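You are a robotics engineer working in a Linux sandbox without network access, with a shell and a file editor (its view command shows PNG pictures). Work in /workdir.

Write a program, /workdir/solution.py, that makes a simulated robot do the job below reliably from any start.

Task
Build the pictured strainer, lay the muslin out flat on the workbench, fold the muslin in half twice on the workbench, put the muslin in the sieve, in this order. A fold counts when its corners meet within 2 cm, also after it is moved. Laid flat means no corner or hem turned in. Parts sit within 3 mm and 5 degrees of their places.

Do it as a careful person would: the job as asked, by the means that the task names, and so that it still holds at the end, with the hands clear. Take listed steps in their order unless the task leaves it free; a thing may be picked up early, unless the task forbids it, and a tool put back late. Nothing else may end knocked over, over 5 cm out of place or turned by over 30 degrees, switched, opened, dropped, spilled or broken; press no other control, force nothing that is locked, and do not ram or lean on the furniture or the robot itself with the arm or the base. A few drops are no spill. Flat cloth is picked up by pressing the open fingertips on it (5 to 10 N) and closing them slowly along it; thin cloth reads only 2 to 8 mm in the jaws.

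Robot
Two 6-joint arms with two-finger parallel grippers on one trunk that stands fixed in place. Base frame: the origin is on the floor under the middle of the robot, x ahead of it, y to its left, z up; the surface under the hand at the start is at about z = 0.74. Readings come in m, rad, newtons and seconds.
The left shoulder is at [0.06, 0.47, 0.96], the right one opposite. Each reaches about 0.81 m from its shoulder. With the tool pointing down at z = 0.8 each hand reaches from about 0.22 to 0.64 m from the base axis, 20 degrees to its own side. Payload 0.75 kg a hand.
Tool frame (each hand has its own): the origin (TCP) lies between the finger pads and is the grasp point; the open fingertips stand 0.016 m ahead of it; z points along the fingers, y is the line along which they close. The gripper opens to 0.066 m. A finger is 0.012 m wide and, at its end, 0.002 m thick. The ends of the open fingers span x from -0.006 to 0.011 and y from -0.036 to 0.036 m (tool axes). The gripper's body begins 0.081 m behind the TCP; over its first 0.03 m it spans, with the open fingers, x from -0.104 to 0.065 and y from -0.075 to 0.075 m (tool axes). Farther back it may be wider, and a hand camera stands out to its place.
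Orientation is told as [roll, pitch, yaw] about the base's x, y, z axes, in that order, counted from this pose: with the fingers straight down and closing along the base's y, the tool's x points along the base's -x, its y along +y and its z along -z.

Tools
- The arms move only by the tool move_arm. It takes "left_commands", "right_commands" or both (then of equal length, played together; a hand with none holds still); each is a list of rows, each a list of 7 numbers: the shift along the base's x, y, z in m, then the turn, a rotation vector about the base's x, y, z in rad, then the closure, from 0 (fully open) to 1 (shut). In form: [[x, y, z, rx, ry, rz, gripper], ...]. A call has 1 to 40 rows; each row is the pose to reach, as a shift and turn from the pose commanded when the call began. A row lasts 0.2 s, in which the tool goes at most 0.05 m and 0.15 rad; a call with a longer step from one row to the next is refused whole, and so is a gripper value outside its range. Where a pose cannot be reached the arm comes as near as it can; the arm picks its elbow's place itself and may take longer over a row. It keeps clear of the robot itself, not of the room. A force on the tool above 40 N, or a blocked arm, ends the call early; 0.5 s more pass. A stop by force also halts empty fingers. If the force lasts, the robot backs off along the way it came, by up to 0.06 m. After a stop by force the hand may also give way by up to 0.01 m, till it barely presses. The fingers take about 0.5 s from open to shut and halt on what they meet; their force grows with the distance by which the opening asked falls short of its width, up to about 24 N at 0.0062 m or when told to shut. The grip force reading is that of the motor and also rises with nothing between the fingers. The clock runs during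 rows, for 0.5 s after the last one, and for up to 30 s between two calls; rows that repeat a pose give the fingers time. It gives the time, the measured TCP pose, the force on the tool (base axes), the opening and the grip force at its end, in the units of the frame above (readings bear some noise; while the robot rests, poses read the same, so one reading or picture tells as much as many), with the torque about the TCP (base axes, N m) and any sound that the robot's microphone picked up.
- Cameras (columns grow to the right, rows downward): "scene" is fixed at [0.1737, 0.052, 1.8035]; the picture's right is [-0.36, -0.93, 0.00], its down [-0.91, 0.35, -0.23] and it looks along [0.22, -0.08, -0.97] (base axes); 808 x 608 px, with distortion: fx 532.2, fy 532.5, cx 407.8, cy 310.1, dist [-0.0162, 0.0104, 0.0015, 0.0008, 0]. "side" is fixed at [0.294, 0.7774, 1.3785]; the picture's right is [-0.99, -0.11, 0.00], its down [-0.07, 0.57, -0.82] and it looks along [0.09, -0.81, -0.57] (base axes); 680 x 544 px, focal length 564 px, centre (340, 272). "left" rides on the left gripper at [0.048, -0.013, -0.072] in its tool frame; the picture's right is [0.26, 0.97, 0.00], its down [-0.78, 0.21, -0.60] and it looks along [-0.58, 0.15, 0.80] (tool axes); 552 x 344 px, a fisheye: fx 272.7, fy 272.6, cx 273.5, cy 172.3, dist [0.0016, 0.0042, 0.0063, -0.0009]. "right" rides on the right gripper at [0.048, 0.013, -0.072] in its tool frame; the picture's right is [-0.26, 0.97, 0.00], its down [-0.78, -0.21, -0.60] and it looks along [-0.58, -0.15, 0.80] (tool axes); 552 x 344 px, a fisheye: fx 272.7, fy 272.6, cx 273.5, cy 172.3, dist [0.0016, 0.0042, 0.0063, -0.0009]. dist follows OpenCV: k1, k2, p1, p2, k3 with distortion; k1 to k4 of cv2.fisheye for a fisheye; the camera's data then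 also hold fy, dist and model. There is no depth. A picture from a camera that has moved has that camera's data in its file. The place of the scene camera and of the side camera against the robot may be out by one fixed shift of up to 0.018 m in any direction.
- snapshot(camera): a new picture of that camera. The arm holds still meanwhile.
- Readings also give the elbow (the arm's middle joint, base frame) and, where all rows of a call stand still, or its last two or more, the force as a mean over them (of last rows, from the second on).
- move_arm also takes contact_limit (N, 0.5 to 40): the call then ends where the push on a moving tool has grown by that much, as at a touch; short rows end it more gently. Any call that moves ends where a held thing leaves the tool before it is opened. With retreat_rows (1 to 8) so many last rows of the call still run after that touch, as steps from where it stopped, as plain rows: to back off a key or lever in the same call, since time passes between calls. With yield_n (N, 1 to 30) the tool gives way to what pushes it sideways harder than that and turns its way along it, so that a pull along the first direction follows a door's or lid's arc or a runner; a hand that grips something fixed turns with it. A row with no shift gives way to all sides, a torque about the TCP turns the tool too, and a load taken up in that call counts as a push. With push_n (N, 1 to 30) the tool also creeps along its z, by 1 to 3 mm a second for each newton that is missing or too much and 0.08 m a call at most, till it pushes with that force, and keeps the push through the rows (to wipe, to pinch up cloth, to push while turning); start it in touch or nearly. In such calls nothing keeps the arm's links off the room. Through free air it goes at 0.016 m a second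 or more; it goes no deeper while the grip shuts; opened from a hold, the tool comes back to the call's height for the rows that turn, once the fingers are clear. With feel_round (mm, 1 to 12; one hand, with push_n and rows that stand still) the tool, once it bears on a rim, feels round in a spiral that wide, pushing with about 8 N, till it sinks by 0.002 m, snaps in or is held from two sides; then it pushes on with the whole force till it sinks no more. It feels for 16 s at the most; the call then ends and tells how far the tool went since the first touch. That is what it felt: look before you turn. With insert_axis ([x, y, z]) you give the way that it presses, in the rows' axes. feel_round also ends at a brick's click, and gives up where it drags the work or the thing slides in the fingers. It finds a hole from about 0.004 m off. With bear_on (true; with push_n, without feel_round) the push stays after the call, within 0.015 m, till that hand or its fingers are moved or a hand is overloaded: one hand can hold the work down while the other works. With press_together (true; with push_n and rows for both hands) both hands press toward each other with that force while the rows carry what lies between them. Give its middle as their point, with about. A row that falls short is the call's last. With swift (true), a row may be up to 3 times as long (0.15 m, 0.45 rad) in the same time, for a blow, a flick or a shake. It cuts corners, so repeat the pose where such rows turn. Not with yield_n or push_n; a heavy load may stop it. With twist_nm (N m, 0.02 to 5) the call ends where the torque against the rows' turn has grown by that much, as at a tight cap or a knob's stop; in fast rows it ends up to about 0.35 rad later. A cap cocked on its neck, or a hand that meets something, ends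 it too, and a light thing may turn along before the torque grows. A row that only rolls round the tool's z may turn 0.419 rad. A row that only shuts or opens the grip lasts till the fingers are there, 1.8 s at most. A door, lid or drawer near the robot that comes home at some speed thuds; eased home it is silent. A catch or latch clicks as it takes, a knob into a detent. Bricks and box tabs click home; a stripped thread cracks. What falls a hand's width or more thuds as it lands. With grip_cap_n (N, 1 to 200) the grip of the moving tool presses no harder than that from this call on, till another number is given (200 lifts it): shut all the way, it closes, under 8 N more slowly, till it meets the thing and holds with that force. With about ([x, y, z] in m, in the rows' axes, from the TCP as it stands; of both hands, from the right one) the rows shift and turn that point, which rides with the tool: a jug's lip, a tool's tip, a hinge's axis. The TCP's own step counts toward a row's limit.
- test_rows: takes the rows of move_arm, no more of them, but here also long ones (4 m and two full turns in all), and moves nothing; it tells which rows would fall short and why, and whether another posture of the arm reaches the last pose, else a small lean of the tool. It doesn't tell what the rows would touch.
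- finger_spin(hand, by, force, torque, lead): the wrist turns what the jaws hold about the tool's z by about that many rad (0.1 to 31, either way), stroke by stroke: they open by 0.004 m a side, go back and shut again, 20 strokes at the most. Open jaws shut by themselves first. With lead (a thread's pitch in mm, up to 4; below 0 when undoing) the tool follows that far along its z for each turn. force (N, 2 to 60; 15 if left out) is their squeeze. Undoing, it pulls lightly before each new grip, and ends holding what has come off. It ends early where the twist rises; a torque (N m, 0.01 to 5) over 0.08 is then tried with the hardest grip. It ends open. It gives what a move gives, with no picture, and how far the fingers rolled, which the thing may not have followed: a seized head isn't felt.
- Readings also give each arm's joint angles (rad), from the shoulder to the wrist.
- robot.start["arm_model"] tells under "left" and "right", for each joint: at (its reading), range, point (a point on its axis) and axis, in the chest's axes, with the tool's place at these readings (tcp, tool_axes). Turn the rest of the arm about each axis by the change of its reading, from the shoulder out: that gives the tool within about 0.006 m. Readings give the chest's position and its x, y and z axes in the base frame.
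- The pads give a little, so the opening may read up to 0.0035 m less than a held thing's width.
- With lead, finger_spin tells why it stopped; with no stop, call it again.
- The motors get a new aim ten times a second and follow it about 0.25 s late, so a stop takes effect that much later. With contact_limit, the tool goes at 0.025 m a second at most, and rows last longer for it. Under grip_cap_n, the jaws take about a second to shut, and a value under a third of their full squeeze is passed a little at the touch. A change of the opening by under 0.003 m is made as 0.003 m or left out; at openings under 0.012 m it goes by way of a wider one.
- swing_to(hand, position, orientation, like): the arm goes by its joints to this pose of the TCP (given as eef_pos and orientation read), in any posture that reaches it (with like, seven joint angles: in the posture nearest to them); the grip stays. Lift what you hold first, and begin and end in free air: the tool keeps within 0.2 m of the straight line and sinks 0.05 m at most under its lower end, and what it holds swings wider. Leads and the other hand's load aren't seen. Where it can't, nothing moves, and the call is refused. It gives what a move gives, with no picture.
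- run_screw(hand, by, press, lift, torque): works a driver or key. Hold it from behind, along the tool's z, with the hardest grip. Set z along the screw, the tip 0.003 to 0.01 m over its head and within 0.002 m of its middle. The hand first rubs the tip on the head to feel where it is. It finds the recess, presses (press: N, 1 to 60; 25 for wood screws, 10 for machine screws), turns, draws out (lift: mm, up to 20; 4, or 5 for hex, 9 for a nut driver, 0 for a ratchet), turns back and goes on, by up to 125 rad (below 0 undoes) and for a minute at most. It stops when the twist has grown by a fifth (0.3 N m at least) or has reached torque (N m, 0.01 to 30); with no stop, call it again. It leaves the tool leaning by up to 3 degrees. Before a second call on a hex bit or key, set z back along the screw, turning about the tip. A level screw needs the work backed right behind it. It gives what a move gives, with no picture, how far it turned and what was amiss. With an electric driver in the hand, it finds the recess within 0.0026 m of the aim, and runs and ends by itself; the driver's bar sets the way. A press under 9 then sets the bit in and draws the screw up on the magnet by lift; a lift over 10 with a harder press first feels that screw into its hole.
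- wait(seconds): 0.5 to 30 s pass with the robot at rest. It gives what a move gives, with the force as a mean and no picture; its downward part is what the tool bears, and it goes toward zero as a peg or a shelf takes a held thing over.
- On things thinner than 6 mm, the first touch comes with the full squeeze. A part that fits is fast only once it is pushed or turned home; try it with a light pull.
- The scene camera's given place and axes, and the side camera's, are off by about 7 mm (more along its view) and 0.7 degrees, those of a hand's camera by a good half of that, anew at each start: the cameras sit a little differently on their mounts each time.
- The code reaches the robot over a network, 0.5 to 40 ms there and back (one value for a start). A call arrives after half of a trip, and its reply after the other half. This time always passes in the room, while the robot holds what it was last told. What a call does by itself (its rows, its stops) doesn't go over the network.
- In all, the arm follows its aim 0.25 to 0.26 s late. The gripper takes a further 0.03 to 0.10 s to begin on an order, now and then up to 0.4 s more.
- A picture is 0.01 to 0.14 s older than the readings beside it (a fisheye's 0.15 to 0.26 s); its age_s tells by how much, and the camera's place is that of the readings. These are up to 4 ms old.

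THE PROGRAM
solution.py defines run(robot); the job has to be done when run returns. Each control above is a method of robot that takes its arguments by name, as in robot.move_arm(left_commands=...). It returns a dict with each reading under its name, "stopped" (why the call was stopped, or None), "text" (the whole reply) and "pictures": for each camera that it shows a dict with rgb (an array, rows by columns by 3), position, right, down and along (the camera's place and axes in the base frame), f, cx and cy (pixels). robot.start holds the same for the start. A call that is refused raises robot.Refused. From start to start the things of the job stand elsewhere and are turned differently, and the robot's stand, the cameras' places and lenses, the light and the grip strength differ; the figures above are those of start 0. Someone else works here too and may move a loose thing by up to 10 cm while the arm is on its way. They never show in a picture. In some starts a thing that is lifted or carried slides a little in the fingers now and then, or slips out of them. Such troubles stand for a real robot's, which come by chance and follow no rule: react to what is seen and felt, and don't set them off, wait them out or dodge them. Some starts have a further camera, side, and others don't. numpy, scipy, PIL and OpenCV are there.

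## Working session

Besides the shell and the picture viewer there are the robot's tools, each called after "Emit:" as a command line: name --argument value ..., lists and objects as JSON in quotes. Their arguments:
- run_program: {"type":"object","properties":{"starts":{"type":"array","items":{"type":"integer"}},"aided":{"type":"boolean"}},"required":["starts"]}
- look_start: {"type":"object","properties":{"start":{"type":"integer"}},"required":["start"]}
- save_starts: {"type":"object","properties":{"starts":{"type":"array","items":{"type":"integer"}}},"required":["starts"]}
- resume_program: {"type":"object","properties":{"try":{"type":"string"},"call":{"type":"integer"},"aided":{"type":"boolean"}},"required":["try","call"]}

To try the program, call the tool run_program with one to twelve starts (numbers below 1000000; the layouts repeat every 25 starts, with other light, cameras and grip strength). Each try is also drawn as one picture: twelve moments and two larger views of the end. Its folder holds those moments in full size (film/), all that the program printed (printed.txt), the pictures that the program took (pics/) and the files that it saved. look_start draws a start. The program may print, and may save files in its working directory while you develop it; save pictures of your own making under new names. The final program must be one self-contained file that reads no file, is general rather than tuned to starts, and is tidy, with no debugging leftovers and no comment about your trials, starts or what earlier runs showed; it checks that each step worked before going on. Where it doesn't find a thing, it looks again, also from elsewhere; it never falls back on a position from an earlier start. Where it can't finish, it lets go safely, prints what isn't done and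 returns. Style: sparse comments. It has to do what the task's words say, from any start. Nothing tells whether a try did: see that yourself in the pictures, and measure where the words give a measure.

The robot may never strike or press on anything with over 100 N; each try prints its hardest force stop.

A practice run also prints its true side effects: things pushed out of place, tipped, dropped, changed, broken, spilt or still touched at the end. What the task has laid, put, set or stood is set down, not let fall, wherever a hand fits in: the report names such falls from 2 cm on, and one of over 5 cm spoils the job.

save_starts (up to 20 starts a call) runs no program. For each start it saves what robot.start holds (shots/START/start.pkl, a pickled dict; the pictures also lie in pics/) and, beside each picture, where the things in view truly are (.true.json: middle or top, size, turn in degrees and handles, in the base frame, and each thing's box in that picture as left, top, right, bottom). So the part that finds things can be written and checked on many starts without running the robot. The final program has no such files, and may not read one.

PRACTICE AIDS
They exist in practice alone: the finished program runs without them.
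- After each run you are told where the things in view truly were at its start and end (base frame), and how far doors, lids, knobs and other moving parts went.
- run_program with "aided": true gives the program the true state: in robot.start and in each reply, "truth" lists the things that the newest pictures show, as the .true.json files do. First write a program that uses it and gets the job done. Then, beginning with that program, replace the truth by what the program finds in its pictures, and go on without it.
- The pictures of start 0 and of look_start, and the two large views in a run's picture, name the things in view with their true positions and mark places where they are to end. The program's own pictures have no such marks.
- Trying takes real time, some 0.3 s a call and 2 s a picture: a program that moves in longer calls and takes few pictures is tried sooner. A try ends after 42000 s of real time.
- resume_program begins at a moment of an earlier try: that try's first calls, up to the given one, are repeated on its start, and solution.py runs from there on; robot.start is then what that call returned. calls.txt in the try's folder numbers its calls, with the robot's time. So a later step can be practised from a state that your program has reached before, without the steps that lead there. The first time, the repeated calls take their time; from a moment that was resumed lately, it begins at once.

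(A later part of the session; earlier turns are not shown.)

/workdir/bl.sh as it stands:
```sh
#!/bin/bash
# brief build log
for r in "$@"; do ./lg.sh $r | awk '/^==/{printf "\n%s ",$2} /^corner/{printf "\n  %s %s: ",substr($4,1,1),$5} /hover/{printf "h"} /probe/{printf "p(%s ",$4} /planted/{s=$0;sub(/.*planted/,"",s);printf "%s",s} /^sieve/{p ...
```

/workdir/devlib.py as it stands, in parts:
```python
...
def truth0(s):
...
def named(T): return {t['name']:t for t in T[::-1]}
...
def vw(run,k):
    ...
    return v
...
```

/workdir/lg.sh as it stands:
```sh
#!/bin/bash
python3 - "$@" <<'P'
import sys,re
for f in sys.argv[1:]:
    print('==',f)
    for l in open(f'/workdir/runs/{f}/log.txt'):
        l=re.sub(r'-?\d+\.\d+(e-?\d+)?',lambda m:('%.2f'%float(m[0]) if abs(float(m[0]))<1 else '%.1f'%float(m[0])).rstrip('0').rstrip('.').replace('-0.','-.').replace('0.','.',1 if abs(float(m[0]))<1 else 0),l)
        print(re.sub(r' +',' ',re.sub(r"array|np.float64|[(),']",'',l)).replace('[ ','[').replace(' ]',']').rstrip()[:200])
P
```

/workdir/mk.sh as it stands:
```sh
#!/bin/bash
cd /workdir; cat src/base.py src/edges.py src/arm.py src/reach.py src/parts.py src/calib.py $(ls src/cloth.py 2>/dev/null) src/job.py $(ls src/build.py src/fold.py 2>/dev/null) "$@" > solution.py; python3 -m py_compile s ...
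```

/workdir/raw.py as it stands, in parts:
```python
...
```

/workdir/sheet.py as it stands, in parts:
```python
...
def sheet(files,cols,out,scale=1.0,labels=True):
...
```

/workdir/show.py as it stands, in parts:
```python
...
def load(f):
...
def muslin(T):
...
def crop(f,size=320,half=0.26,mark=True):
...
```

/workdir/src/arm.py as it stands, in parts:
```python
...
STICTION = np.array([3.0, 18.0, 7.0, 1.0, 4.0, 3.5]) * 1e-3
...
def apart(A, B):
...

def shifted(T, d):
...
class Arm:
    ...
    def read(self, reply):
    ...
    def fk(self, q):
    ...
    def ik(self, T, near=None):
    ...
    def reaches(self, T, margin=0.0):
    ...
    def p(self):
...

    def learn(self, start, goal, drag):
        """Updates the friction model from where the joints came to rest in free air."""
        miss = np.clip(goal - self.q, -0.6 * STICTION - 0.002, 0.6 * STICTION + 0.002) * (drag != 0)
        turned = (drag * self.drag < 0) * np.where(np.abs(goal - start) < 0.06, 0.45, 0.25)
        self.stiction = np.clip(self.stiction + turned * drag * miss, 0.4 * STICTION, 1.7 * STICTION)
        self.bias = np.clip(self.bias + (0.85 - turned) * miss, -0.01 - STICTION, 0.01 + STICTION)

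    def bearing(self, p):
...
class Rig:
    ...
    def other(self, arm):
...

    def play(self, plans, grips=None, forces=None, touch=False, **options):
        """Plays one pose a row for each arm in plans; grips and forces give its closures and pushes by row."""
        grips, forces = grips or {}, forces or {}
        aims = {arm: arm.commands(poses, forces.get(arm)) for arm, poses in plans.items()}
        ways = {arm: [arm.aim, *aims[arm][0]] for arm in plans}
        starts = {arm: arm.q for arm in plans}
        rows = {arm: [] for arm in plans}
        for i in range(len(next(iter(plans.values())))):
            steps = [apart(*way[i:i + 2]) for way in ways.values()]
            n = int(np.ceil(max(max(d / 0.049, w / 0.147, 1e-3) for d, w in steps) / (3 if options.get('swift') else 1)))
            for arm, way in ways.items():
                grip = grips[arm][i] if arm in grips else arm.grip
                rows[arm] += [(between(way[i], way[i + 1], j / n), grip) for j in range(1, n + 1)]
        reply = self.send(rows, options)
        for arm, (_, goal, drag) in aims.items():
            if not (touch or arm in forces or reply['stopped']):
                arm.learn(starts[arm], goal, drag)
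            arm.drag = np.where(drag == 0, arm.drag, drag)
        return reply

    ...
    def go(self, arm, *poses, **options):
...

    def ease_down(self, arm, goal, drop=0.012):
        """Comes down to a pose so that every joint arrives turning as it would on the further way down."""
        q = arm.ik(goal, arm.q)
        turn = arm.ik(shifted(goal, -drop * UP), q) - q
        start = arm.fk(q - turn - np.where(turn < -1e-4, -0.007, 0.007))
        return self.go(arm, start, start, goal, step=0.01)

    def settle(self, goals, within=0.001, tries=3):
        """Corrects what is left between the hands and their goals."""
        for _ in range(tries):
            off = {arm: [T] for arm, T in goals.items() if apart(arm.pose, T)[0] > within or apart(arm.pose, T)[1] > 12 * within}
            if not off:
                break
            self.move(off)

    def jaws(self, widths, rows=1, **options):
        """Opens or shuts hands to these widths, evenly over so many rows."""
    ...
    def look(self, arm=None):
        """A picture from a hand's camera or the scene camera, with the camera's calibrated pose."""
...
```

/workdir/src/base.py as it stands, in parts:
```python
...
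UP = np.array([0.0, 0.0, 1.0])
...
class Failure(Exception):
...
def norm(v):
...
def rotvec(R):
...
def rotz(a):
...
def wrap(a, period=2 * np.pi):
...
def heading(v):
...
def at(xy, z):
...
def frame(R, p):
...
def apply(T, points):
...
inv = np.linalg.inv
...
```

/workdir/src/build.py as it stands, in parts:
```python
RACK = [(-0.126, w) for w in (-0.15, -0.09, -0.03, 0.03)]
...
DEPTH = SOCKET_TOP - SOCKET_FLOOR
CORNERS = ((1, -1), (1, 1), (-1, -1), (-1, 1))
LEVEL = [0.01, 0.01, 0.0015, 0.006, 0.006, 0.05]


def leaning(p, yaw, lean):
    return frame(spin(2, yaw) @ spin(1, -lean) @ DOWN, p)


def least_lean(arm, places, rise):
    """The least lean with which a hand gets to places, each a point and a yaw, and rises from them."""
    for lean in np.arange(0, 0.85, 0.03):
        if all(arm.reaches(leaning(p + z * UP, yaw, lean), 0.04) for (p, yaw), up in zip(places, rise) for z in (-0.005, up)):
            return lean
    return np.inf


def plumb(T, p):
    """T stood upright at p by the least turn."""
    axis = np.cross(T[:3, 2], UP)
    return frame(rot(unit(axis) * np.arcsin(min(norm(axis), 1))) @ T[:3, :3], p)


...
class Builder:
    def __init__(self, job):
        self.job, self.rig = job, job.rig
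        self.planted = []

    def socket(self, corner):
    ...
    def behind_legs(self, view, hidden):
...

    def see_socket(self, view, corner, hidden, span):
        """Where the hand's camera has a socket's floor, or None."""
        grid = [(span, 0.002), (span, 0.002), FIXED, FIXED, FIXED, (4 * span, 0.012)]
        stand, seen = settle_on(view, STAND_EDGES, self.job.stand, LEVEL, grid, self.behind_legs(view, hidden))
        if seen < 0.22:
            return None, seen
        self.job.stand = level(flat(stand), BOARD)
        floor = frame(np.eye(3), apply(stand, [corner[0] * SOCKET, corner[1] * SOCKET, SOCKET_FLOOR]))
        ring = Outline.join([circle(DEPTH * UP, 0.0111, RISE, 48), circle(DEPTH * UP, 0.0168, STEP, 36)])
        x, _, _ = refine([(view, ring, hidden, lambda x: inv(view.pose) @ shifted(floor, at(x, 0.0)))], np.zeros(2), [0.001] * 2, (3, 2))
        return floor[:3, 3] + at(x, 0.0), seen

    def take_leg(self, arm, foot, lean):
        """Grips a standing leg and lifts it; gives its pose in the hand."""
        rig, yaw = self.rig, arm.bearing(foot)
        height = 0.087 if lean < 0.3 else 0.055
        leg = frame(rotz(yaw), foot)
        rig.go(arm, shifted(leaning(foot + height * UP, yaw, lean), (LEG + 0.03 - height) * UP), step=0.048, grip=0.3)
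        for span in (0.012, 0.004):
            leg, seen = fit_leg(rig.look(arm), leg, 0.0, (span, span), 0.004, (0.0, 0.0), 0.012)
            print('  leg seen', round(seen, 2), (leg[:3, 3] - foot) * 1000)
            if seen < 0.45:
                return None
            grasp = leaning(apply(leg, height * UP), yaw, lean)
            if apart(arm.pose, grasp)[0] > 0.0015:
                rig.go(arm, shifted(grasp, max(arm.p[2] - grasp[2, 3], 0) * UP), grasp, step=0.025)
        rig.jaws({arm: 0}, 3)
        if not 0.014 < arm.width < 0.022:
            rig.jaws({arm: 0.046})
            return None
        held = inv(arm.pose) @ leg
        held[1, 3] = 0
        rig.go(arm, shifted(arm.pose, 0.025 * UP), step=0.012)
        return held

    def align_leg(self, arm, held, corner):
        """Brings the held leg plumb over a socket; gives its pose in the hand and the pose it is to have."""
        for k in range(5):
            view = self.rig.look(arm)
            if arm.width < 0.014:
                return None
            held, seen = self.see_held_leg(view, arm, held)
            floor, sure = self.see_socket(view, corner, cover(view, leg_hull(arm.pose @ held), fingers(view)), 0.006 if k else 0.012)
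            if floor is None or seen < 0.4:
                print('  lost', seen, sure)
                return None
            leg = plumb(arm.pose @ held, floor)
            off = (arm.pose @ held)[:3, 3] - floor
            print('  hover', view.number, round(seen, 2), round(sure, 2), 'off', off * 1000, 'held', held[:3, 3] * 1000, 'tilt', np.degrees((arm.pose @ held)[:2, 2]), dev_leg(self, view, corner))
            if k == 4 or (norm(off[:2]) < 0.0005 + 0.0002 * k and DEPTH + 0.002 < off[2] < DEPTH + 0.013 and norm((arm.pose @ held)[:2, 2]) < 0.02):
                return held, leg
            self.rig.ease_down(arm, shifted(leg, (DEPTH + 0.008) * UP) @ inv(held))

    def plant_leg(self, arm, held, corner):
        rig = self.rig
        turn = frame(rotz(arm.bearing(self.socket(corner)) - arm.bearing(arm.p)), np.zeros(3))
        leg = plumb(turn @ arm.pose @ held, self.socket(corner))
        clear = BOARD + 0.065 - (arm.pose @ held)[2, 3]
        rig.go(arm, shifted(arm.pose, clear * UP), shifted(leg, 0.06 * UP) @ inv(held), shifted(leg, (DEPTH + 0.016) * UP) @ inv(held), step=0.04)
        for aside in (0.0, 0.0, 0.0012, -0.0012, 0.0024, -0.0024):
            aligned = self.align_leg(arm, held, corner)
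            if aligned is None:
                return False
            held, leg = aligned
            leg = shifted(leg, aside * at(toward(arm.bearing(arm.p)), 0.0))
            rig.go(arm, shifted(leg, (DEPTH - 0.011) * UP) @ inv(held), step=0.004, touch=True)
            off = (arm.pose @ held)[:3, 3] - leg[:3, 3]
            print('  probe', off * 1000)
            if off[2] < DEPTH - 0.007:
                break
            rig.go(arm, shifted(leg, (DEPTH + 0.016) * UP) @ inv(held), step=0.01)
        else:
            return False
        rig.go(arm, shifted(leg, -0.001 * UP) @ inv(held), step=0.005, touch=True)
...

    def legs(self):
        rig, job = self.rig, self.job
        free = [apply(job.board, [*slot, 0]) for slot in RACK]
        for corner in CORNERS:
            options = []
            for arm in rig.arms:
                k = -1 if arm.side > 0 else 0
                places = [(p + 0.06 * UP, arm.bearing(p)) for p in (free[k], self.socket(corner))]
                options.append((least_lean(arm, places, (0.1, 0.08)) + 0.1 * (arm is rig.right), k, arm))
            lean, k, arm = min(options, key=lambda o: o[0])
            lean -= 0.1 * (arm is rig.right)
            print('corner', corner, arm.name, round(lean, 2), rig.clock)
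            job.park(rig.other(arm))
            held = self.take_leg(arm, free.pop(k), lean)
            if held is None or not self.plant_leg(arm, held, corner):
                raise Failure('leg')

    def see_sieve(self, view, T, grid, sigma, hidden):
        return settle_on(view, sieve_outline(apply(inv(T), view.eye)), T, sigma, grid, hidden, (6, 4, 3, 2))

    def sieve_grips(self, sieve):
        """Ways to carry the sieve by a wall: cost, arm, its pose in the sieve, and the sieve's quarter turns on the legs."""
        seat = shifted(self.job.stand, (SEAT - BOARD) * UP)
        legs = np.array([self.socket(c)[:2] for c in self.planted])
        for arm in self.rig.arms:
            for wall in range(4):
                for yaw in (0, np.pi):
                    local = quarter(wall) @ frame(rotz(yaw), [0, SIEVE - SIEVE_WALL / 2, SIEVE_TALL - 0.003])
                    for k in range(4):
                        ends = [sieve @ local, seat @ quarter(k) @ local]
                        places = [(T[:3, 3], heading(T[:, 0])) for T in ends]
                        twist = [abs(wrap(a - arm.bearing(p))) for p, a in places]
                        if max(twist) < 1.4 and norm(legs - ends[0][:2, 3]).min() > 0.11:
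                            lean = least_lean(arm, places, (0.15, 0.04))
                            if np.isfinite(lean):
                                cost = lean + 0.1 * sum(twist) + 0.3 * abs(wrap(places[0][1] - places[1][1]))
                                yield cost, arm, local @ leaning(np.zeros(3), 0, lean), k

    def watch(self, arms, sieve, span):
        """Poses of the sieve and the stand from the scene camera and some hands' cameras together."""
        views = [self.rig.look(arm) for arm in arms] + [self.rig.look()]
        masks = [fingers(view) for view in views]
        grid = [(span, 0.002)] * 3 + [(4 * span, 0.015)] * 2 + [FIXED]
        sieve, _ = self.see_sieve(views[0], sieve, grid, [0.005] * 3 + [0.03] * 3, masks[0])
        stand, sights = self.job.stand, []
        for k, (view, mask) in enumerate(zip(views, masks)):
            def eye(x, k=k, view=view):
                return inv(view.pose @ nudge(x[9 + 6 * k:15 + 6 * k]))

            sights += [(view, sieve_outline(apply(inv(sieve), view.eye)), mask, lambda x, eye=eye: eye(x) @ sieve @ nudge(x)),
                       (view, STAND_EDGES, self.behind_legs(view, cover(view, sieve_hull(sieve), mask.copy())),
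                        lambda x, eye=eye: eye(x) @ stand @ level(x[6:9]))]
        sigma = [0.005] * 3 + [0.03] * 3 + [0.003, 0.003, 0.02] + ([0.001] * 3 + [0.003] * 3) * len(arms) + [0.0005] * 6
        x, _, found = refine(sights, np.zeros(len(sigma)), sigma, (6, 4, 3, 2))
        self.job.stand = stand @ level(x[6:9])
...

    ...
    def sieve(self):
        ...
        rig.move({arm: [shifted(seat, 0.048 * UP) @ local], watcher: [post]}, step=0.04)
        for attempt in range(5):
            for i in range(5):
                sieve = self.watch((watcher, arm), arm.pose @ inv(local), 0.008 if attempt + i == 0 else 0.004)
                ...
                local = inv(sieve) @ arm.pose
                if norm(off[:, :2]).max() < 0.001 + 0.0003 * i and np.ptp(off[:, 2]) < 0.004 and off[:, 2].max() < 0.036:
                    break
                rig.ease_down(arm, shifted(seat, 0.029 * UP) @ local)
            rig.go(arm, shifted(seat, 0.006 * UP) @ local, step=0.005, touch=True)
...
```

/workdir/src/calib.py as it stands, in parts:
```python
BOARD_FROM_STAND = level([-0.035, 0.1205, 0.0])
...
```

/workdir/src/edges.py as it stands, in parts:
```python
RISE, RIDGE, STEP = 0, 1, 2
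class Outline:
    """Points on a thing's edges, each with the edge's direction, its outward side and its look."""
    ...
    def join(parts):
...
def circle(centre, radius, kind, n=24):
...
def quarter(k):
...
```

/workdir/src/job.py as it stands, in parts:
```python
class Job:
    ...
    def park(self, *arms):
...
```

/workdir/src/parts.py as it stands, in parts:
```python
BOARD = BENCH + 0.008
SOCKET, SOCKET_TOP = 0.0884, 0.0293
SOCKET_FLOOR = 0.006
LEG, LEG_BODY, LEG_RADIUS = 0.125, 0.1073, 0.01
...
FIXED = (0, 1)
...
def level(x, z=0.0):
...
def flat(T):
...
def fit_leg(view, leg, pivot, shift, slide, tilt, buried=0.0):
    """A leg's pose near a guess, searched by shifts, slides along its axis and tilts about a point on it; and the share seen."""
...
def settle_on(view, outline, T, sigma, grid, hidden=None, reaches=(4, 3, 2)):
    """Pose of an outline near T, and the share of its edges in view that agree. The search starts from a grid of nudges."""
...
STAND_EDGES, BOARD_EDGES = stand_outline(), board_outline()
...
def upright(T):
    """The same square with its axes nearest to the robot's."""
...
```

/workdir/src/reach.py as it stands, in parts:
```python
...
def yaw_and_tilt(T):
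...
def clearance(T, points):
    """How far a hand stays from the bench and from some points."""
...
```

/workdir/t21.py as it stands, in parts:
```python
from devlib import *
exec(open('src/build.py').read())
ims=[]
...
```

```bash
cd /workdir; python3 - <<'P'
s=open('src/arm.py').read()
a=s.index('    def ease_down');b=s.index('    def settle')
s=s[:a]+'''    def ease_down(self, arm, goal):
        """Comes down to a pose so that every joint arrives turning as it would on the further way down."""
        q = arm.ik(goal, arm.q)
        turn = arm.ik(shifted(goal, -0.012 * UP), q) - q
        turn += np.where(turn < -1e-4, -0.007, 0.007)
        return self.play({arm: [arm.fk(q - turn * t) for t in (1, 1, 1, 0.8, 0.6, 0.4, 0.25, 0.13, 0.05, 0)]}, gain=0.55)

'''+s[b:]
s=s.replace("def play(self, plans, grips=None, forces=None, touch=False, **options):","def play(self, plans, grips=None, forces=None, gain=0.8, **options):")
s=s.replace('''            if not (touch or arm in forces or reply['stopped']):
                arm.learn(starts[arm], goal, drag)''','''            if not (arm in forces or reply['stopped']):
                arm.learn(starts[arm], goal, drag, gain)''')
s=s.replace("def learn(self, start, goal, drag):","def learn(self, start, goal, drag, gain):")
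s=s.replace("miss = np.clip(goal - self.q, -0.6 * STICTION - 0.002, 0.6 * STICTION + 0.002) * (drag != 0)","miss = gain * np.clip(goal - self.q, -0.6 * STICTION - 0.002, 0.6 * STICTION + 0.002) * (drag != 0)")
s=s.replace("np.where(np.abs(goal - start) < 0.06, 0.45, 0.25)","np.where(np.abs(goal - start) < 0.06, 0.5, 0.3)").replace("(0.85 - turned)","(1 - turned)")
open('src/arm.py','w').write(s)

s=open('src/build.py').read()
s=s.replace("touch=True","gain=0")
a=s.index('def least_lean');b=s.index('def plumb')
s=s[:a]+'''def strain_at(arm, T, rise):
    """How awkward it is for an arm to work at a pose and above it: stretched out, or with its wrist nearly straight."""
    cost = 0.0
    for P in (T, shifted(T, rise * UP)):
        q = arm.ik(P)
        if not arm.reaches(P, 0.03) or q[4] < 0.33:
            return np.inf
        cost = max(cost, 0.7 * (0.95 - q[2]), 0.5 * (0.6 - q[4]))
    return cost


'''+s[b:]
s=s.replace("LEVEL = [","GRIP = 0.053\nLEVEL = [")
a=s.index('    def see_socket');b=s.index('    def align_leg')
s=s[:a]+'''    def see_socket(self, view, corner, hidden, span):
        """Where the hand's camera has a socket's floor, or None."""
        grid = [(span, 0.002), (span, 0.002), FIXED, FIXED, FIXED, (4 * span, 0.012)]
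        stand, seen = settle_on(view, STAND_EDGES, self.job.stand, LEVEL, grid, self.behind_legs(view, hidden))
        if seen > 0.4:
            self.job.stand, span = level(flat(stand), BOARD), 0.001
        else:
            stand = self.job.stand
        floor = frame(np.eye(3), apply(stand, [corner[0] * SOCKET, corner[1] * SOCKET, SOCKET_FLOOR]))
        floor, seen = settle_on(view, RING, floor, [0.003] * 2 + [1e-5] * 4, [(span, 0.0005)] * 2 + [FIXED] * 4, hidden, (3, 2))
        return floor[:3, 3] if seen > 0.5 else None, seen

    def things(self, but=None):
        """Points on the legs that stand about."""
        feet = [self.socket(c) for c in self.planted] + [p for p in self.loose if p is not but]
        return np.reshape([p + z * UP for p in feet for z in (0.04, 0.06, 0.08, 0.1, 0.115)], (-1, 3))

    def best_yaw(self, arm, foot, lean, things):
        """Cost and yaw of the best way to have a leaning hand round a leg that stands at a place."""
        ways = [(np.inf, 0.0)]
        for aside in np.arange(-1.0, 1.01, 0.2):
            T = leaning(foot + GRIP * UP, arm.bearing(foot) + aside, lean)
            cost = strain_at(arm, T, 0.09)
            if np.isfinite(cost):
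                room = min(clearance(shifted(T, z * UP), things) for z in (0, 0.02))
                ways.append((cost + 0.2 * abs(aside) + 30 * max(0.02 - room, 0), arm.bearing(foot) + aside))
        return min(ways)

    def plan_leg(self, corner):
        """Arm, leg, lean and the yaws at both ends for filling a socket."""
        ways = []
        for arm in self.rig.arms:
            for lean in np.arange(0.1, 0.8, 0.08):
                cost, there = self.best_yaw(arm, self.socket(corner), lean, self.things())
                for foot in self.loose * bool(np.isfinite(cost)):
                    more, here = self.best_yaw(arm, foot, lean, self.things(foot))
                    ways.append((cost + 0.5 * more + 0.5 * lean, arm, foot, lean, here, there))
        best = min(ways, key=lambda way: way[0], default=[np.inf])
        if not np.isfinite(best[0]):
            raise Failure('a leg or its socket is out of reach')
        print('corner', corner, best[1].name, round(best[3], 2), self.rig.clock, best[0], best[4] - best[1].bearing(best[2]), best[5] - best[1].bearing(self.socket(corner)))
        return best[1:]

    def take_leg(self, arm, foot, yaw, lean):
        """Grips a standing leg and lifts it; gives its pose in the hand."""
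        rig, leg = self.rig, frame(rotz(yaw), foot)
        above = leaning(foot + (LEG + 0.03) * UP, yaw, lean)
        rig.go(arm, shifted(arm.pose, max(above[2, 3] - arm.p[2], 0) * UP), above, step=0.048, grip=0.35)
        for span in (0.012, 0.004):
            leg, seen = fit_leg(rig.look(arm), leg, 0.0, (span, span), 0.004, (0.0, 0.0), 0.012)
            print('  leg seen', round(seen, 2), (leg[:3, 3] - foot) * 1000)
            if seen < 0.45:
                return None
            grasp = leaning(at(apply(leg, GRIP * UP), foot[2] + GRIP), yaw, lean)
            if apart(arm.pose, grasp)[0] > 0.002:
                rig.go(arm, shifted(grasp, max(arm.p[2] - grasp[2, 3], 0) * UP), grasp, step=0.025)
        rig.jaws({arm: 0}, 3)
        if not 0.014 < arm.width < 0.022:
            return None
        held = inv(arm.pose) @ leg
        held[1, 3] = 0
        rig.go(arm, shifted(arm.pose, 0.025 * UP), step=0.012)
        return held

'''+s[b:]
s=s.replace("        for k in range(5):\n            view = self.rig.look(arm)","        for k in range(8):\n            view = self.rig.look(arm)")
s=s.replace("if k == 4 or (norm(off[:2]) < 0.0005 + 0.0002 * k and","if k == 7 or (norm(off[:2]) < 0.0006 + 0.0001 * k and")
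s=s.replace('''    def plant_leg(self, arm, held, corner):
        rig = self.rig
        turn = frame(rotz(arm.bearing(self.socket(corner)) - arm.bearing(arm.p)), np.zeros(3))
        leg = plumb(turn @ arm.pose @ held, self.socket(corner))
''','''    def plant_leg(self, arm, held, corner, turn):
        rig = self.rig
        leg = plumb(frame(rotz(turn), np.zeros(3)) @ arm.pose @ held, self.socket(corner))
''')
s=s.replace("for aside in (0.0, 0.0, 0.0012, -0.0012, 0.0024, -0.0024):","for aside in (0.0, 0.0, 0.001, -0.001, 0.0, 0.002, -0.002):")
a=s.index('    def legs(self)');b=s.index('    def see_sieve')
s=s[:a]+'''    def legs(self):
        for corner in CORNERS:
            arm, foot, lean, here, there = self.plan_leg(corner)
            self.job.park(self.rig.other(arm))
            held = self.take_leg(arm, foot, here, lean)
            self.loose = [p for p in self.loose if p is not foot]
            if held is None or not self.plant_leg(arm, held, corner, there - here):
                raise Failure('leg')

'''+s[b:]
s=s.replace("        self.planted = []\n","        self.planted, self.loose = [], [apply(job.board, [*slot, 0]) for slot in RACK]\n")
a=s.index('                        ends = [sieve @ local');b=s.index('    def watch')
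s=s[:a]+'''                        ends = [sieve @ local, seat @ quarter(k) @ local]
                        twist = [abs(wrap(heading(T[:, 0]) - arm.bearing(T[:3, 3]))) for T in ends]
                        if max(twist) < 1.4 and norm(legs - ends[0][:2, 3]).min() > 0.11:
                            for lean in np.arange(0, 0.8, 0.06):
                                hand = leaning(np.zeros(3), 0, lean)
                                cost = 0.5 * strain_at(arm, ends[0] @ hand, 0.15) + strain_at(arm, ends[1] @ hand, 0.05)
                                yield cost + 0.6 * lean + 0.1 * sum(twist) + 0.3 * apart(*ends)[1], arm, local @ hand, k

'''+s[b:]
s=s.replace("\n\ndef leaning(","RING = Outline.join([circle(DEPTH * UP, 0.0111, RISE, 48), circle(DEPTH * UP, 0.0168, STEP, 48)])\n\n\ndef leaning(",1).replace("0.05]\nRING","0.05]\nRING")
s=s.replace("        for attempt in range(5):\n            for i in range(5):","        for attempt in range(5):\n            for i in range(6):").replace("< 0.001 + 0.0003 * i and","< 0.0015 + 0.0002 * i and")
s=s.replace("shifted(seat, 0.029 * UP) @ local","shifted(seat, 0.031 * UP) @ local").replace("off[:, 2].max() < 0.036","off[:, 2].max() < 0.038")
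open('src/build.py','w').write(s)
P
sed -n 1,14p src/build.py; grep -n "touch" src/*.py | grep -v exp
cat > t22.py <<'P'
from devlib import *
exec(open('src/build.py').read())
class R: pass
for s in range(25):
    r=R();r.start=pickle.load(open(f'shots/{s}/start.pkl','rb'));job=Job(r);job.rig.clock=0
    T=named(truth0(s));d=T['drip stand'];job.stand=level([*d['centre'][:2],np.radians(d['yaw']+90)],BOARD);job.board=job.stand@BOARD_FROM_STAND
    b=Builder(job);out=[];_p=print;print=lambda *a:None;t=time.time()
    for c in CORNERS:
        arm,foot,lean,here,there=b.plan_leg(c)
        out.append(f'{arm.name[0]}{lean:.2f} {here-arm.bearing(foot):+.1f} {there-arm.bearing(b.socket(c)):+.1f} {clearance(leaning(foot+GRIP*UP,here,lean),b.things(foot))*1000:.0f}')
        b.loose=[p for p in b.loose if p is not foot];b.planted.append(c)
    d=[t for t in truth0(s) if t['name']=='sieve' and 'centre' in t][0]
    g=min(b.sieve_grips(upright(level([*d['centre'][:2],np.radians(d['yaw'])],BOARD))),key=lambda o:o[0])
    print=_p;print(s,' | '.join(out),g[1].name[0],round(g[0],2),round(np.arccos(-g[2][2,2]),2),round(time.time()-t,1))
P
python3 t22.py
```

```text
RACK = [(-0.126, w) for w in (-0.15, -0.09, -0.03, 0.03)]
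SEAT = BOARD + 0.111
DEPTH = SOCKET_TOP - SOCKET_FLOOR
CORNERS = ((1, -1), (1, 1), (-1, -1), (-1, 1))
GRIP = 0.053
LEVEL = [0.01, 0.01, 0.0015, 0.006, 0.006, 0.05]
RING = Outline.join([circle(DEPTH * UP, 0.0111, RISE, 48), circle(DEPTH * UP, 0.0168, STEP, 48)])


def leaning(p, yaw, lean):
    return frame(spin(2, yaw) @ spin(1, -lean) @ DOWN, p)

0 r0.58 -0.6 -0.0 26 | l0.34 -0.8 -0.0 39 | r0.18 -0.0 -0.0 27 | l0.10 -0.0 -0.0 92 l 0.16 0.06 0.5
1 r0.58 -0.6 -0.0 25 | l0.74 -0.8 -0.0 55 | r0.26 -0.0 -0.0 32 | l0.10 -0.0 -0.2 93 l 0.52 0.48 0.3
2 l0.58 -0.8 -0.0 45 | l0.26 -0.2 -0.0 20 | l0.10 -0.2 -0.0 21 | l0.10 -0.0 -0.0 20 l 0.05 0.0 0.4
3 r0.74 -0.6 -0.0 27 | l0.66 -0.8 -0.0 54 | r0.26 -0.0 -0.0 31 | l0.10 -0.0 -0.0 92 l 0.43 0.48 0.3
4 l0.66 -0.8 -0.0 54 | l0.18 -0.0 -0.0 27 | l0.10 -0.0 +0.2 22 | l0.10 -0.0 -0.0 19 l 0.06 0.0 0.4
5 l0.50 -1.0 -0.0 52 | l0.10 -0.2 -0.0 23 | l0.10 -0.0 -0.0 23 | l0.10 -0.0 -0.0 20 l 0.06 0.0 0.4
6 r0.50 +0.6 -0.0 52 | l0.42 -0.8 -0.0 45 | r0.10 -0.0 -0.0 21 | l0.10 -0.0 -0.0 93 l 0.25 0.18 0.5
7 r0.66 -0.6 -0.0 27 | l0.42 -0.8 -0.0 46 | r0.26 -0.0 -0.0 31 | l0.10 -0.0 -0.0 92 l 0.18 0.12 0.4
8 r0.58 -0.6 -0.0 28 | l0.50 -0.8 -0.0 52 | r0.34 -0.0 -0.0 38 | l0.10 -0.0 -0.2 92 l 0.2 0.18 0.4
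9 r0.26 -0.0 -0.0 32 | l0.58 -0.8 -0.0 54 | r0.10 -0.0 -0.0 22 | l0.10 -0.0 -0.0 91 l 0.31 0.36 0.5
10 l0.66 -0.8 -0.0 54 | l0.10 -0.0 -0.0 23 | l0.10 -0.0 +0.2 22 | l0.10 -0.0 -0.0 19 l 0.11 0.0 0.5
11 l0.50 -1.0 -0.0 52 | l0.10 -0.2 -0.0 23 | l0.10 -0.0 -0.0 23 | l0.10 -0.0 -0.0 20 l 0.13 0.0 0.4
12 r0.50 -0.6 -0.0 25 | l0.58 -0.8 -0.0 54 | r0.18 -0.0 -0.0 27 | l0.10 -0.0 -0.0 92 l 0.31 0.3 0.4
13 l0.58 -0.8 -0.0 54 | l0.10 -0.0 -0.0 22 | l0.10 -0.0 +0.2 21 | l0.10 -0.0 -0.0 20 l 0.09 0.0 0.5
14 l0.50 -1.0 -0.0 52 | l0.10 -0.2 -0.0 24 | l0.10 -0.0 -0.0 21 | l0.10 -0.0 -0.0 20 l 0.08 0.0 0.4
15 r0.58 +0.8 -0.0 53 | l0.50 -0.8 -0.0 52 | r0.10 -0.0 -0.0 22 | l0.10 -0.0 -0.0 93 l 0.36 0.3 0.4
16 l0.42 -1.0 -0.0 46 | l0.10 -0.2 -0.0 23 | l0.10 -0.0 -0.0 23 | l0.10 -0.0 -0.0 20 l 0.14 0.0 0.4
17 l0.66 -0.8 -0.0 54 | l0.10 -0.0 -0.0 22 | l0.10 -0.0 +0.2 22 | l0.10 -0.0 -0.0 20 l 0.07 0.0 0.5
18 r0.66 -0.6 -0.0 30 | l0.18 -0.0 -0.0 27 | l0.18 -0.0 -0.0 26 | l0.10 -0.0 -0.0 45 l 0.09 0.0 0.5
19 r0.58 -0.6 -0.0 27 | l0.26 -0.0 -0.0 31 | r0.26 -0.0 -0.0 32 | l0.10 -0.0 -0.0 91 l 0.09 0.0 0.4
20 l0.50 -1.0 -0.0 52 | l0.10 -0.2 -0.0 23 | l0.10 -0.0 -0.0 20 | l0.10 -0.0 -0.0 20 l 0.16 0.0 0.4
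21 l0.58 -0.8 -0.0 54 | l0.10 -0.0 -0.0 22 | l0.10 -0.0 +0.2 22 | l0.10 -0.0 -0.0 20 l 0.12 0.0 0.4
22 r0.58 +0.6 -0.0 53 | l0.50 -0.8 -0.0 52 | r0.34 -0.0 -0.0 38 | l0.10 -0.0 -0.2 93 l 0.3 0.24 0.4
23 l0.58 -0.8 -0.0 54 | l0.10 -0.0 -0.0 23 | l0.10 -0.0 +0.2 22 | l0.10 -0.0 -0.0 19 l 0.07 0.0 0.4
24 r0.66 -0.6 -0.0 32 | l0.26 -0.0 -0.0 26 | l0.18 -0.0 -0.0 27 | l0.10 -0.0 -0.0 44 l 0.15 0.0 0.4
```

```bash
cd /workdir; ./lg.sh 016_start20 | tail -32; python3 - <<'P'
from devlib import *
for f in sorted(glob.glob('runs/016_start20/snap*.pkl'))[-12:]:
    v=vw('016_start20',int(f[-7:-4]))
    if v.cam in('left','right'):
        s=v.state[v.cam];print(f[-7:-4],v.cam,v.tag,s['pose'][:3,3],s['q'],yaw_and_tilt(s['pose']))
    else: print(f[-7:-4],v.cam,v.tag)
P
```

```text
 corner left [-7.7 -15] 1.2 .5 ang 42
 pinch [left .9 [-8.8 2.2 3.5]]
hang 73 open .53 l [153. 306. 225. 49.] .9 r [83. 232. 16. 232.] 2.3 sides [154. 248. 230. 235.]
laid 75 open .53 l [181. 303. 254. 76.] .9 r [35. 235. 64. 188.] 2.3 sides [154. 248. 230. 235.]
 STOP 84.5 stopped in row 3 left hand: the force on the tool passed its limit at 46 N the readings are from after the stop; the commanded pose is now the measured one
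state 84 open .56 l [158. 304. 238. 56.] 17.7 r [95. 316. 99. 221.] 18.4 sides [152. 255. 224. 239.]
 flat .35 [.15 .28] [21.8 .96 98.8 66.1]
 corner left None 2.1 .32 ang 46
 corner right None 1.4 .43 ang 45
 pinch [left 1.6 [14.4 -4.2 3.6] right 0 [-16.9 9.9 9.9]]
 corner right None 1.4 .43 ang 45
 pinch [right 0 [-12.1 5.3 10.9]]
 corner right None 1.4 .43 ang 45
 pinch [right 0 [-12.7 8.9 11.4]]
laid 112 open .57 l [143. 300. 241. 45.] 1.6 r [134. 201. 156. 196.] 17.9 sides [153. 258. 232. 255.]
state 119 open .59 l [393. 538. 469. 288.] 17.9 r [469. 299. 420. 552.] 17.9 sides [152. 258. 232. 254.]
 flat .65 [.2 .34] [35.2 5.1 102.5 120.3]
 corner left [16.5 10] .85 .26 ang 46
 corner right [7.4 -8.4] .94 .25 ang 46
 pinch [left 2.3 [-7.5 -14.2 3.6] right 2.1 [-17.2 17.7 6.5]]
hang 131 open .06 l [247. 342. 228. 13.] 2.3 r [355. 267. 13. 225.] 2.1 sides [235. 255. 258. 233.]
laid 135 open .06 l [281. 404. 459. 376.] 2.3 r [374. 328. 389. 436.] 2.1 sides [235. 255. 258. 233.]
state 142 open .95 l [409. 593. 521. 308.] 17.7 r [547. 379. 313. 473.] 17.9 sides [248. 275. 266. 249.]
 flat 1.1 [.28 .28] [22.8 15 3.2 9.4]
 corner left [7.5 .59] 1.6 1 ang 46
 corner right [-1.5 2.6] 1.6 1 ang 46
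 pinch [left 1.6 [14.2 -5.1 4.1] right 0 [2.1 -3.2 16]]
 corner right [-1.3 1.5] 1.6 1 ang 46
 pinch [right 0 [-8.2 -4.3 16.9]]
 corner right [.45 1.1] 1.6 1 ang 46
 pinch [right 0 [-7.6 -4.2 15.2]]
laid 182 open .92 l [204. 328. 244. 16.] 1.6 r [381. 274. 106. 269.] 17.9 sides [219. 275. 266. 245.]
035 right pinched [ 0.4582 -0.0889  0.7631] [ 0.7776  0.7269  1.5783 -0.0034  0.3863  0.0307] (np.float64(0.7123807405064317), array([0.3161, 0.3156]))
036 scene hang
037 side 
038 scene state
039 left above [0.2785 0.0204 0.7966] [-1.0436  0.5471  1.7994 -0.4848  0.45    0.8399] (np.float64(-1.479719607423978), array([ 0.0435, -0.4622]))
040 right above [ 0.249  -0.2456  0.8144] [ 1.1272  0.084   2.5288 -1.0062  0.4376  1.8704] (np.float64(0.12218605701211002), array([0.4444, 0.0675]))
041 left pinched [0.2977 0.0013 0.7607] [-0.9939  0.7144  1.6246 -0.6098  0.5563  1.1694] (np.float64(-1.6763880850539503), array([-0.0539, -0.459 ]))
042 right pinched [ 0.2823 -0.2552  0.7726] [ 0.5221  0.3132  2.4103  1.0144  0.492  -1.9843] (np.float64(1.5410547214058878), array([-0.0796,  0.4453]))
043 right above [ 0.2522 -0.2421  0.8122] [ 1.1287  0.1068  2.5089 -1.0107  0.4472  1.875 ] (np.float64(0.12163030625320999), array([0.4487, 0.0574]))
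044 right pinched [ 0.2754 -0.2553  0.7735] [ 0.5381  0.2962  2.4384  1.0483  0.4722 -1.986 ] (np.float64(1.520510224004373), array([-0.07  ,  0.4444]))
045 right above [ 0.2556 -0.2381  0.8117] [ 1.1237  0.1187  2.4953 -1.0216  0.4424  1.8798] (np.float64(0.12275270581722504), array([0.4521, 0.0631]))
046 right pinched [ 0.2808 -0.2519  0.7718] [ 0.5445  0.3086  2.423   1.0591  0.4584 -1.9547] (np.float64(1.4835172667040377), array([-0.0555,  0.4435]))
```

```bash
cd /workdir; python3 raw.py 3 0.9 016_start20 32 33 34 35 36 38 39 40 41
```

```text
(no output)
```

View /workdir/v/a.png

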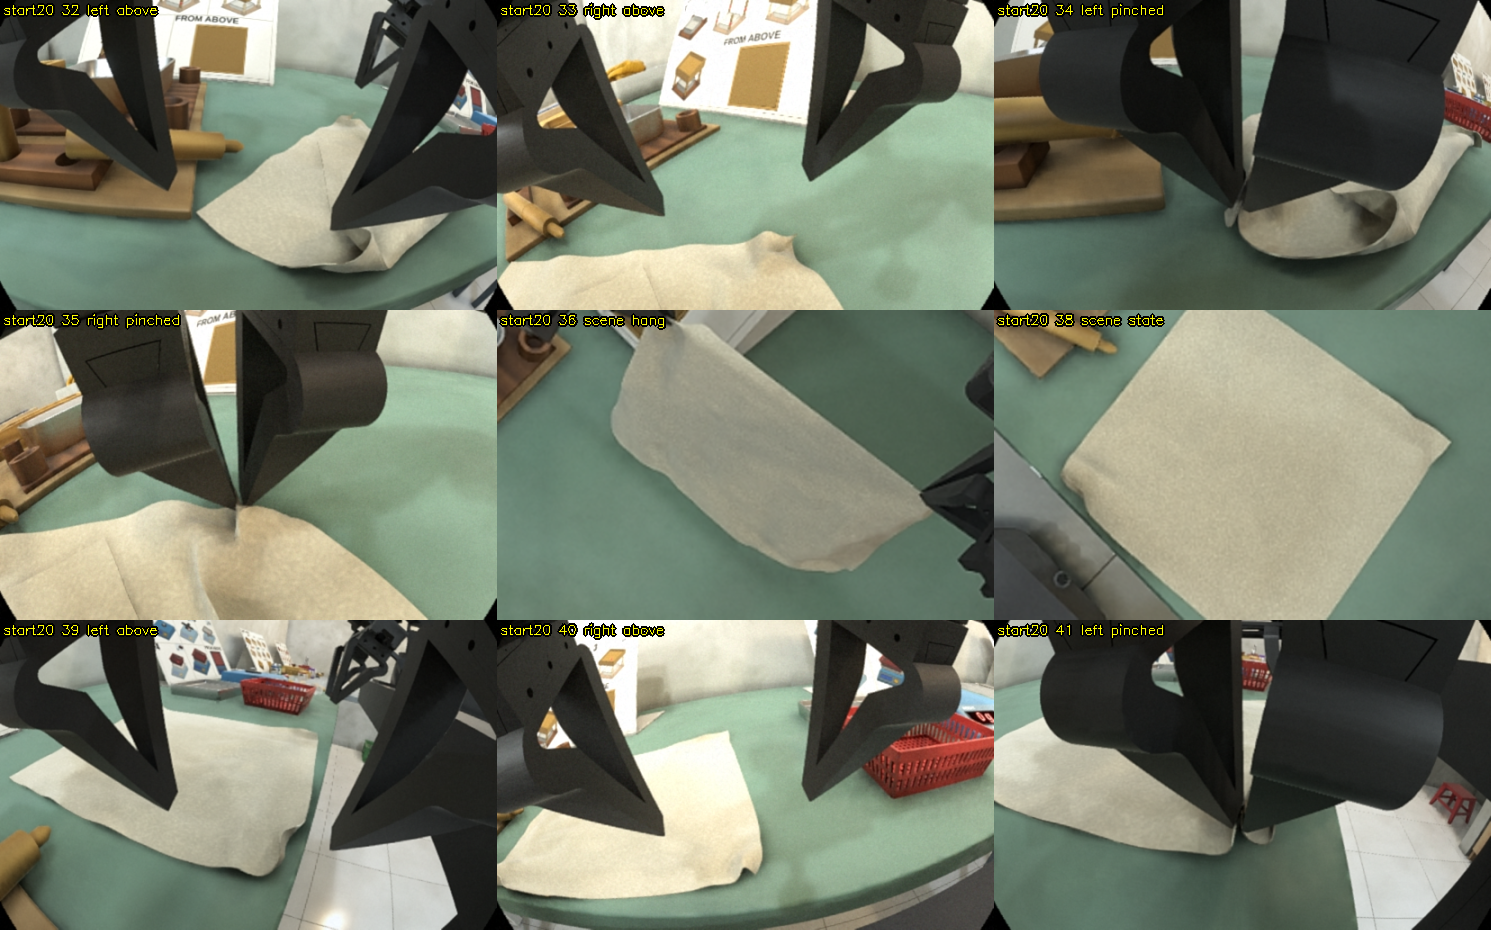

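```bash
cd /workdir; python3 - <<'P'
from devlib import *
ims=[];lab=[]
for s in range(25):
    T=named(truth0(s))
    if 'muslin' not in T:
        for cam in ('side','right','left'):
            try: T=named(json.load(open(f'shots/{s}/pics/000_{cam}.true.json'))['things'])
            except Exception: continue
            if 'muslin' in T: break
    m=T.get('muslin')
    if m is None: print(s,'none');continue
    c=np.array(m['own_corners']);d=c[:,:2]-c[:,:2].mean(0)
    print(s,(norm(d)*1000).round(),np.degrees(np.arctan2(d[:,1],d[:,0])).round(),((c[:,2]-.74)*1000).round(),round(m['top_z']-.74,3),m['lies_open'])
n=0
for run in sorted(glob.glob('runs/01[78]_start*')):
    fs=[f for f in sorted(glob.glob(run+'/snap*.pkl'))]
    f=fs[0];cam,tag,pic,T=load(f)
    if muslin(T): a,b=crop(f,260,0.15);ims.append(a);lab.append(run[14:])
sheet(ims,6,'v/a.png',1.0,lab)
P
```

```text
0 [ 83.  65. 119. 109.] [ -21.   47.  135. -111.] [2. 1. 2. 1.] 0.051 0.26
1 [ 81.  58. 101. 106.] [  2.  72. 152. -95.] [8. 1. 2. 7.] 0.06 0.22
2 [ 78.  53. 102. 106.] [  3.  64. 149. -97.] [8. 1. 1. 1.] 0.055 0.22
3 [ 77.  54.  99. 104.] [  1.  70. 148. -96.] [6. 1. 1. 1.] 0.05 0.22
4 [ 78.  57. 107.  83.] [ -25.   57.  142. -103.] [13.  0.  1.  1.] 0.061 0.23
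5 [70. 58. 94. 93.] [ -5.  72. 152. -93.] [1. 1. 1. 1.] 0.058 0.21
6 [ 79.  49. 100.  98.] [ 19.  98. 168. -73.] [7. 1. 6. 1.] 0.087 0.2
7 [ 82.  62. 106.  98.] [ -22.   40.  134. -120.] [13.  1.  3.  1.] 0.05 0.24
8 [ 76.  66. 109. 106.] [ -14.   60.  143. -101.] [4. 1. 1. 1.] 0.052 0.24
9 [81. 70. 93. 91.] [ 13.  75. 176. -92.] [5. 1. 3. 0.] 0.051 0.21
10 [ 82.  62.  99. 124.] [  -2.   69.  138. -104.] [1. 1. 2. 3.] 0.054 0.27
11 [ 76.  59. 111.  71.] [ -49.   31.  127. -118.] [14.  0.  2.  1.] 0.054 0.23
12 [ 70.  59. 109.  99.] [ -30.   42.  127. -113.] [3. 1. 1. 1.] 0.052 0.23
13 [ 80.  60.  91. 102.] [  7.  76. 158. -95.] [8. 1. 1. 1.] 0.07 0.21
14 [62. 51. 67. 58.] [  -4.   73.  170. -102.] [1. 1. 1. 1.] 0.058 0.2
15 [ 76.  37. 105.  80.] [ -21.   58.  134. -102.] [ 1.  1. 45.  1.] 0.074 0.23
16 [ 74.  66.  89. 100.] [ 15.  87. 171. -83.] [ 8.  1. 33.  0.] 0.076 0.21
17 [ 81.  58. 104.  87.] [  4.  73. 166. -88.] [5. 1. 2. 1.] 0.051 0.24
18 [ 85.  59. 120.  97.] [ -37.   43.  126. -116.] [1. 1. 2. 1.] 0.052 0.27
19 [105.  74. 104. 159.] [   1.   58.  133. -118.] [3. 1. 4. 2.] 0.054 0.37
20 [ 73.  31. 123.  76.] [-11.  75. 154. -66.] [1. 1. 1. 3.] 0.077 0.24
21 [ 87.  68. 105.  94.] [ -39.   62.  129. -111.] [5. 1. 3. 1.] 0.076 0.22
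22 [102.  95. 105. 158.] [  -5.   59.  140. -117.] [2. 1. 2. 1.] 0.052 0.36
23 [ 65.  44. 100.  68.] [ -16.   32.  143. -107.] [1. 1. 3. 1.] 0.056 0.23
24 [ 69.  72. 101. 106.] [ -6.  73. 154. -90.] [19.  1.  2.  1.] 0.06 0.23
```

View /workdir/v/a.png

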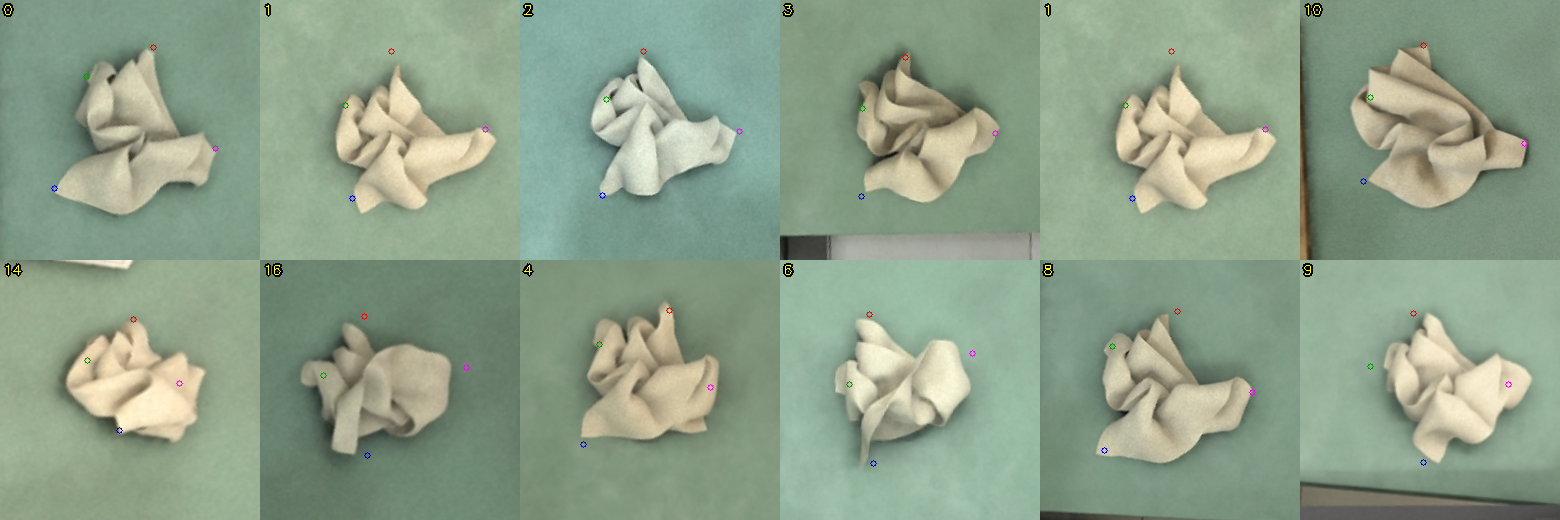

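```bash
cd /workdir
cat > src/exp11.py <<'P'


def run(robot):
    job=Job(robot);rig=job.rig;job.park()
    def test(arm,poses):
        rows=[[*map(float,(T-arm.aim)[:3,3]),*map(float,rotvec(T[:3,:3]@arm.aim[:3,:3].T)),1.0] for T in poses]
        return robot.test_rows(**{arm.name+'_commands':rows})
    first=True
    for arm,y in ((rig.right,-0.25),(rig.right,-0.42),(rig.right,-0.1),(rig.left,0.0)):
        for yaw,lean in ((0.1,0.45),(1.5,0.45),(0.0,0),(0.8,0),(1.57,0),(0.8,0.4),(-0.8,0)):
            yaw*=-arm.side
            xs=np.arange(0.34,0.15,-0.01)
            P=[leaning(np.array([x,y,0.758]),yaw,lean) for x in xs]
            r=test(arm,[shifted(P[0],0.2*UP)]+P)
            if first: print(r);first=False
            print(arm.name,y,yaw,lean,r['text'][:230].replace('\n',' '))
P
./mk.sh src/dev.py src/exp11.py
```

```text
(no output)
```

Emit:
run_program --starts '[20]' --aided true

```text
start 20: the program ran to its end; ended at 5 s after 30 calls; force stops 0; side effects: none; picture: runs/021_start20/film.png
truly, at the start (base frame, m): bamboo leg middle [0.342, 0.341, 0.81], turned 88.0 degrees; bamboo leg middle [0.34, 0.281, 0.81], turned 88.0 degrees; bamboo leg middle [0.337, 0.221, 0.81], turned 88.0 degrees; bamboo leg middle [0.335, 0.161, 0.81], turned 88.0 degrees; sieve middle [0.52, 0.44, 0.772], turned -18.0 degrees; muslin middle [0.433, -0.11, 0.761], its own corners [[0.531, -0.112, 0.741], [0.467, -0.068, 0.741], [0.349, -0.044, 0.741], [0.49, -0.167, 0.743]], 24% lying open; workbench top [0.594, -0.085, 0.74], turned 88.0 degrees; sieve top [0.52, 0.44, 0.772], turned 162.0 degrees; parts board middle [0.466, 0.306, 0.75], turned -92.0 degrees; drip stand middle [0.496, 0.184, 0.771], turned -92.0 degrees; leaflet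 middle [0.779, 0.148, 0.873], turned -98.0 degrees
truly, at the end (base frame, m): bamboo leg middle [0.342, 0.341, 0.81], turned 88.0 degrees; bamboo leg middle [0.34, 0.281, 0.81], turned 88.0 degrees; bamboo leg middle [0.337, 0.221, 0.81], turned 88.0 degrees; bamboo leg middle [0.335, 0.161, 0.81], turned 88.0 degrees; sieve middle [0.52, 0.44, 0.772], turned -18.0 degrees; muslin middle [0.433, -0.11, 0.761], its own corners [[0.531, -0.112, 0.741], [0.467, -0.068, 0.741], [0.349, -0.044, 0.741], [0.49, -0.167, 0.743]], 24% lying open; workbench top [0.594, -0.085, 0.74], turned 88.0 degrees; sieve top [0.52, 0.44, 0.772], turned 162.0 degrees; basket middle [0.36, -0.445, 0.765], turned -92.0 degrees; yellow key middle [0.383, -0.712, 0.773], slid to -0.0 (shut 0.0, open 0.002); small balance middle [0.463, -0.665, 0.772], turned -92.0 degrees
truly, parts that move: yellow key slides from 0 (shut) to 2 (open) mm: -0 at the start, -0 to -0 on the way, -0 at the end
```

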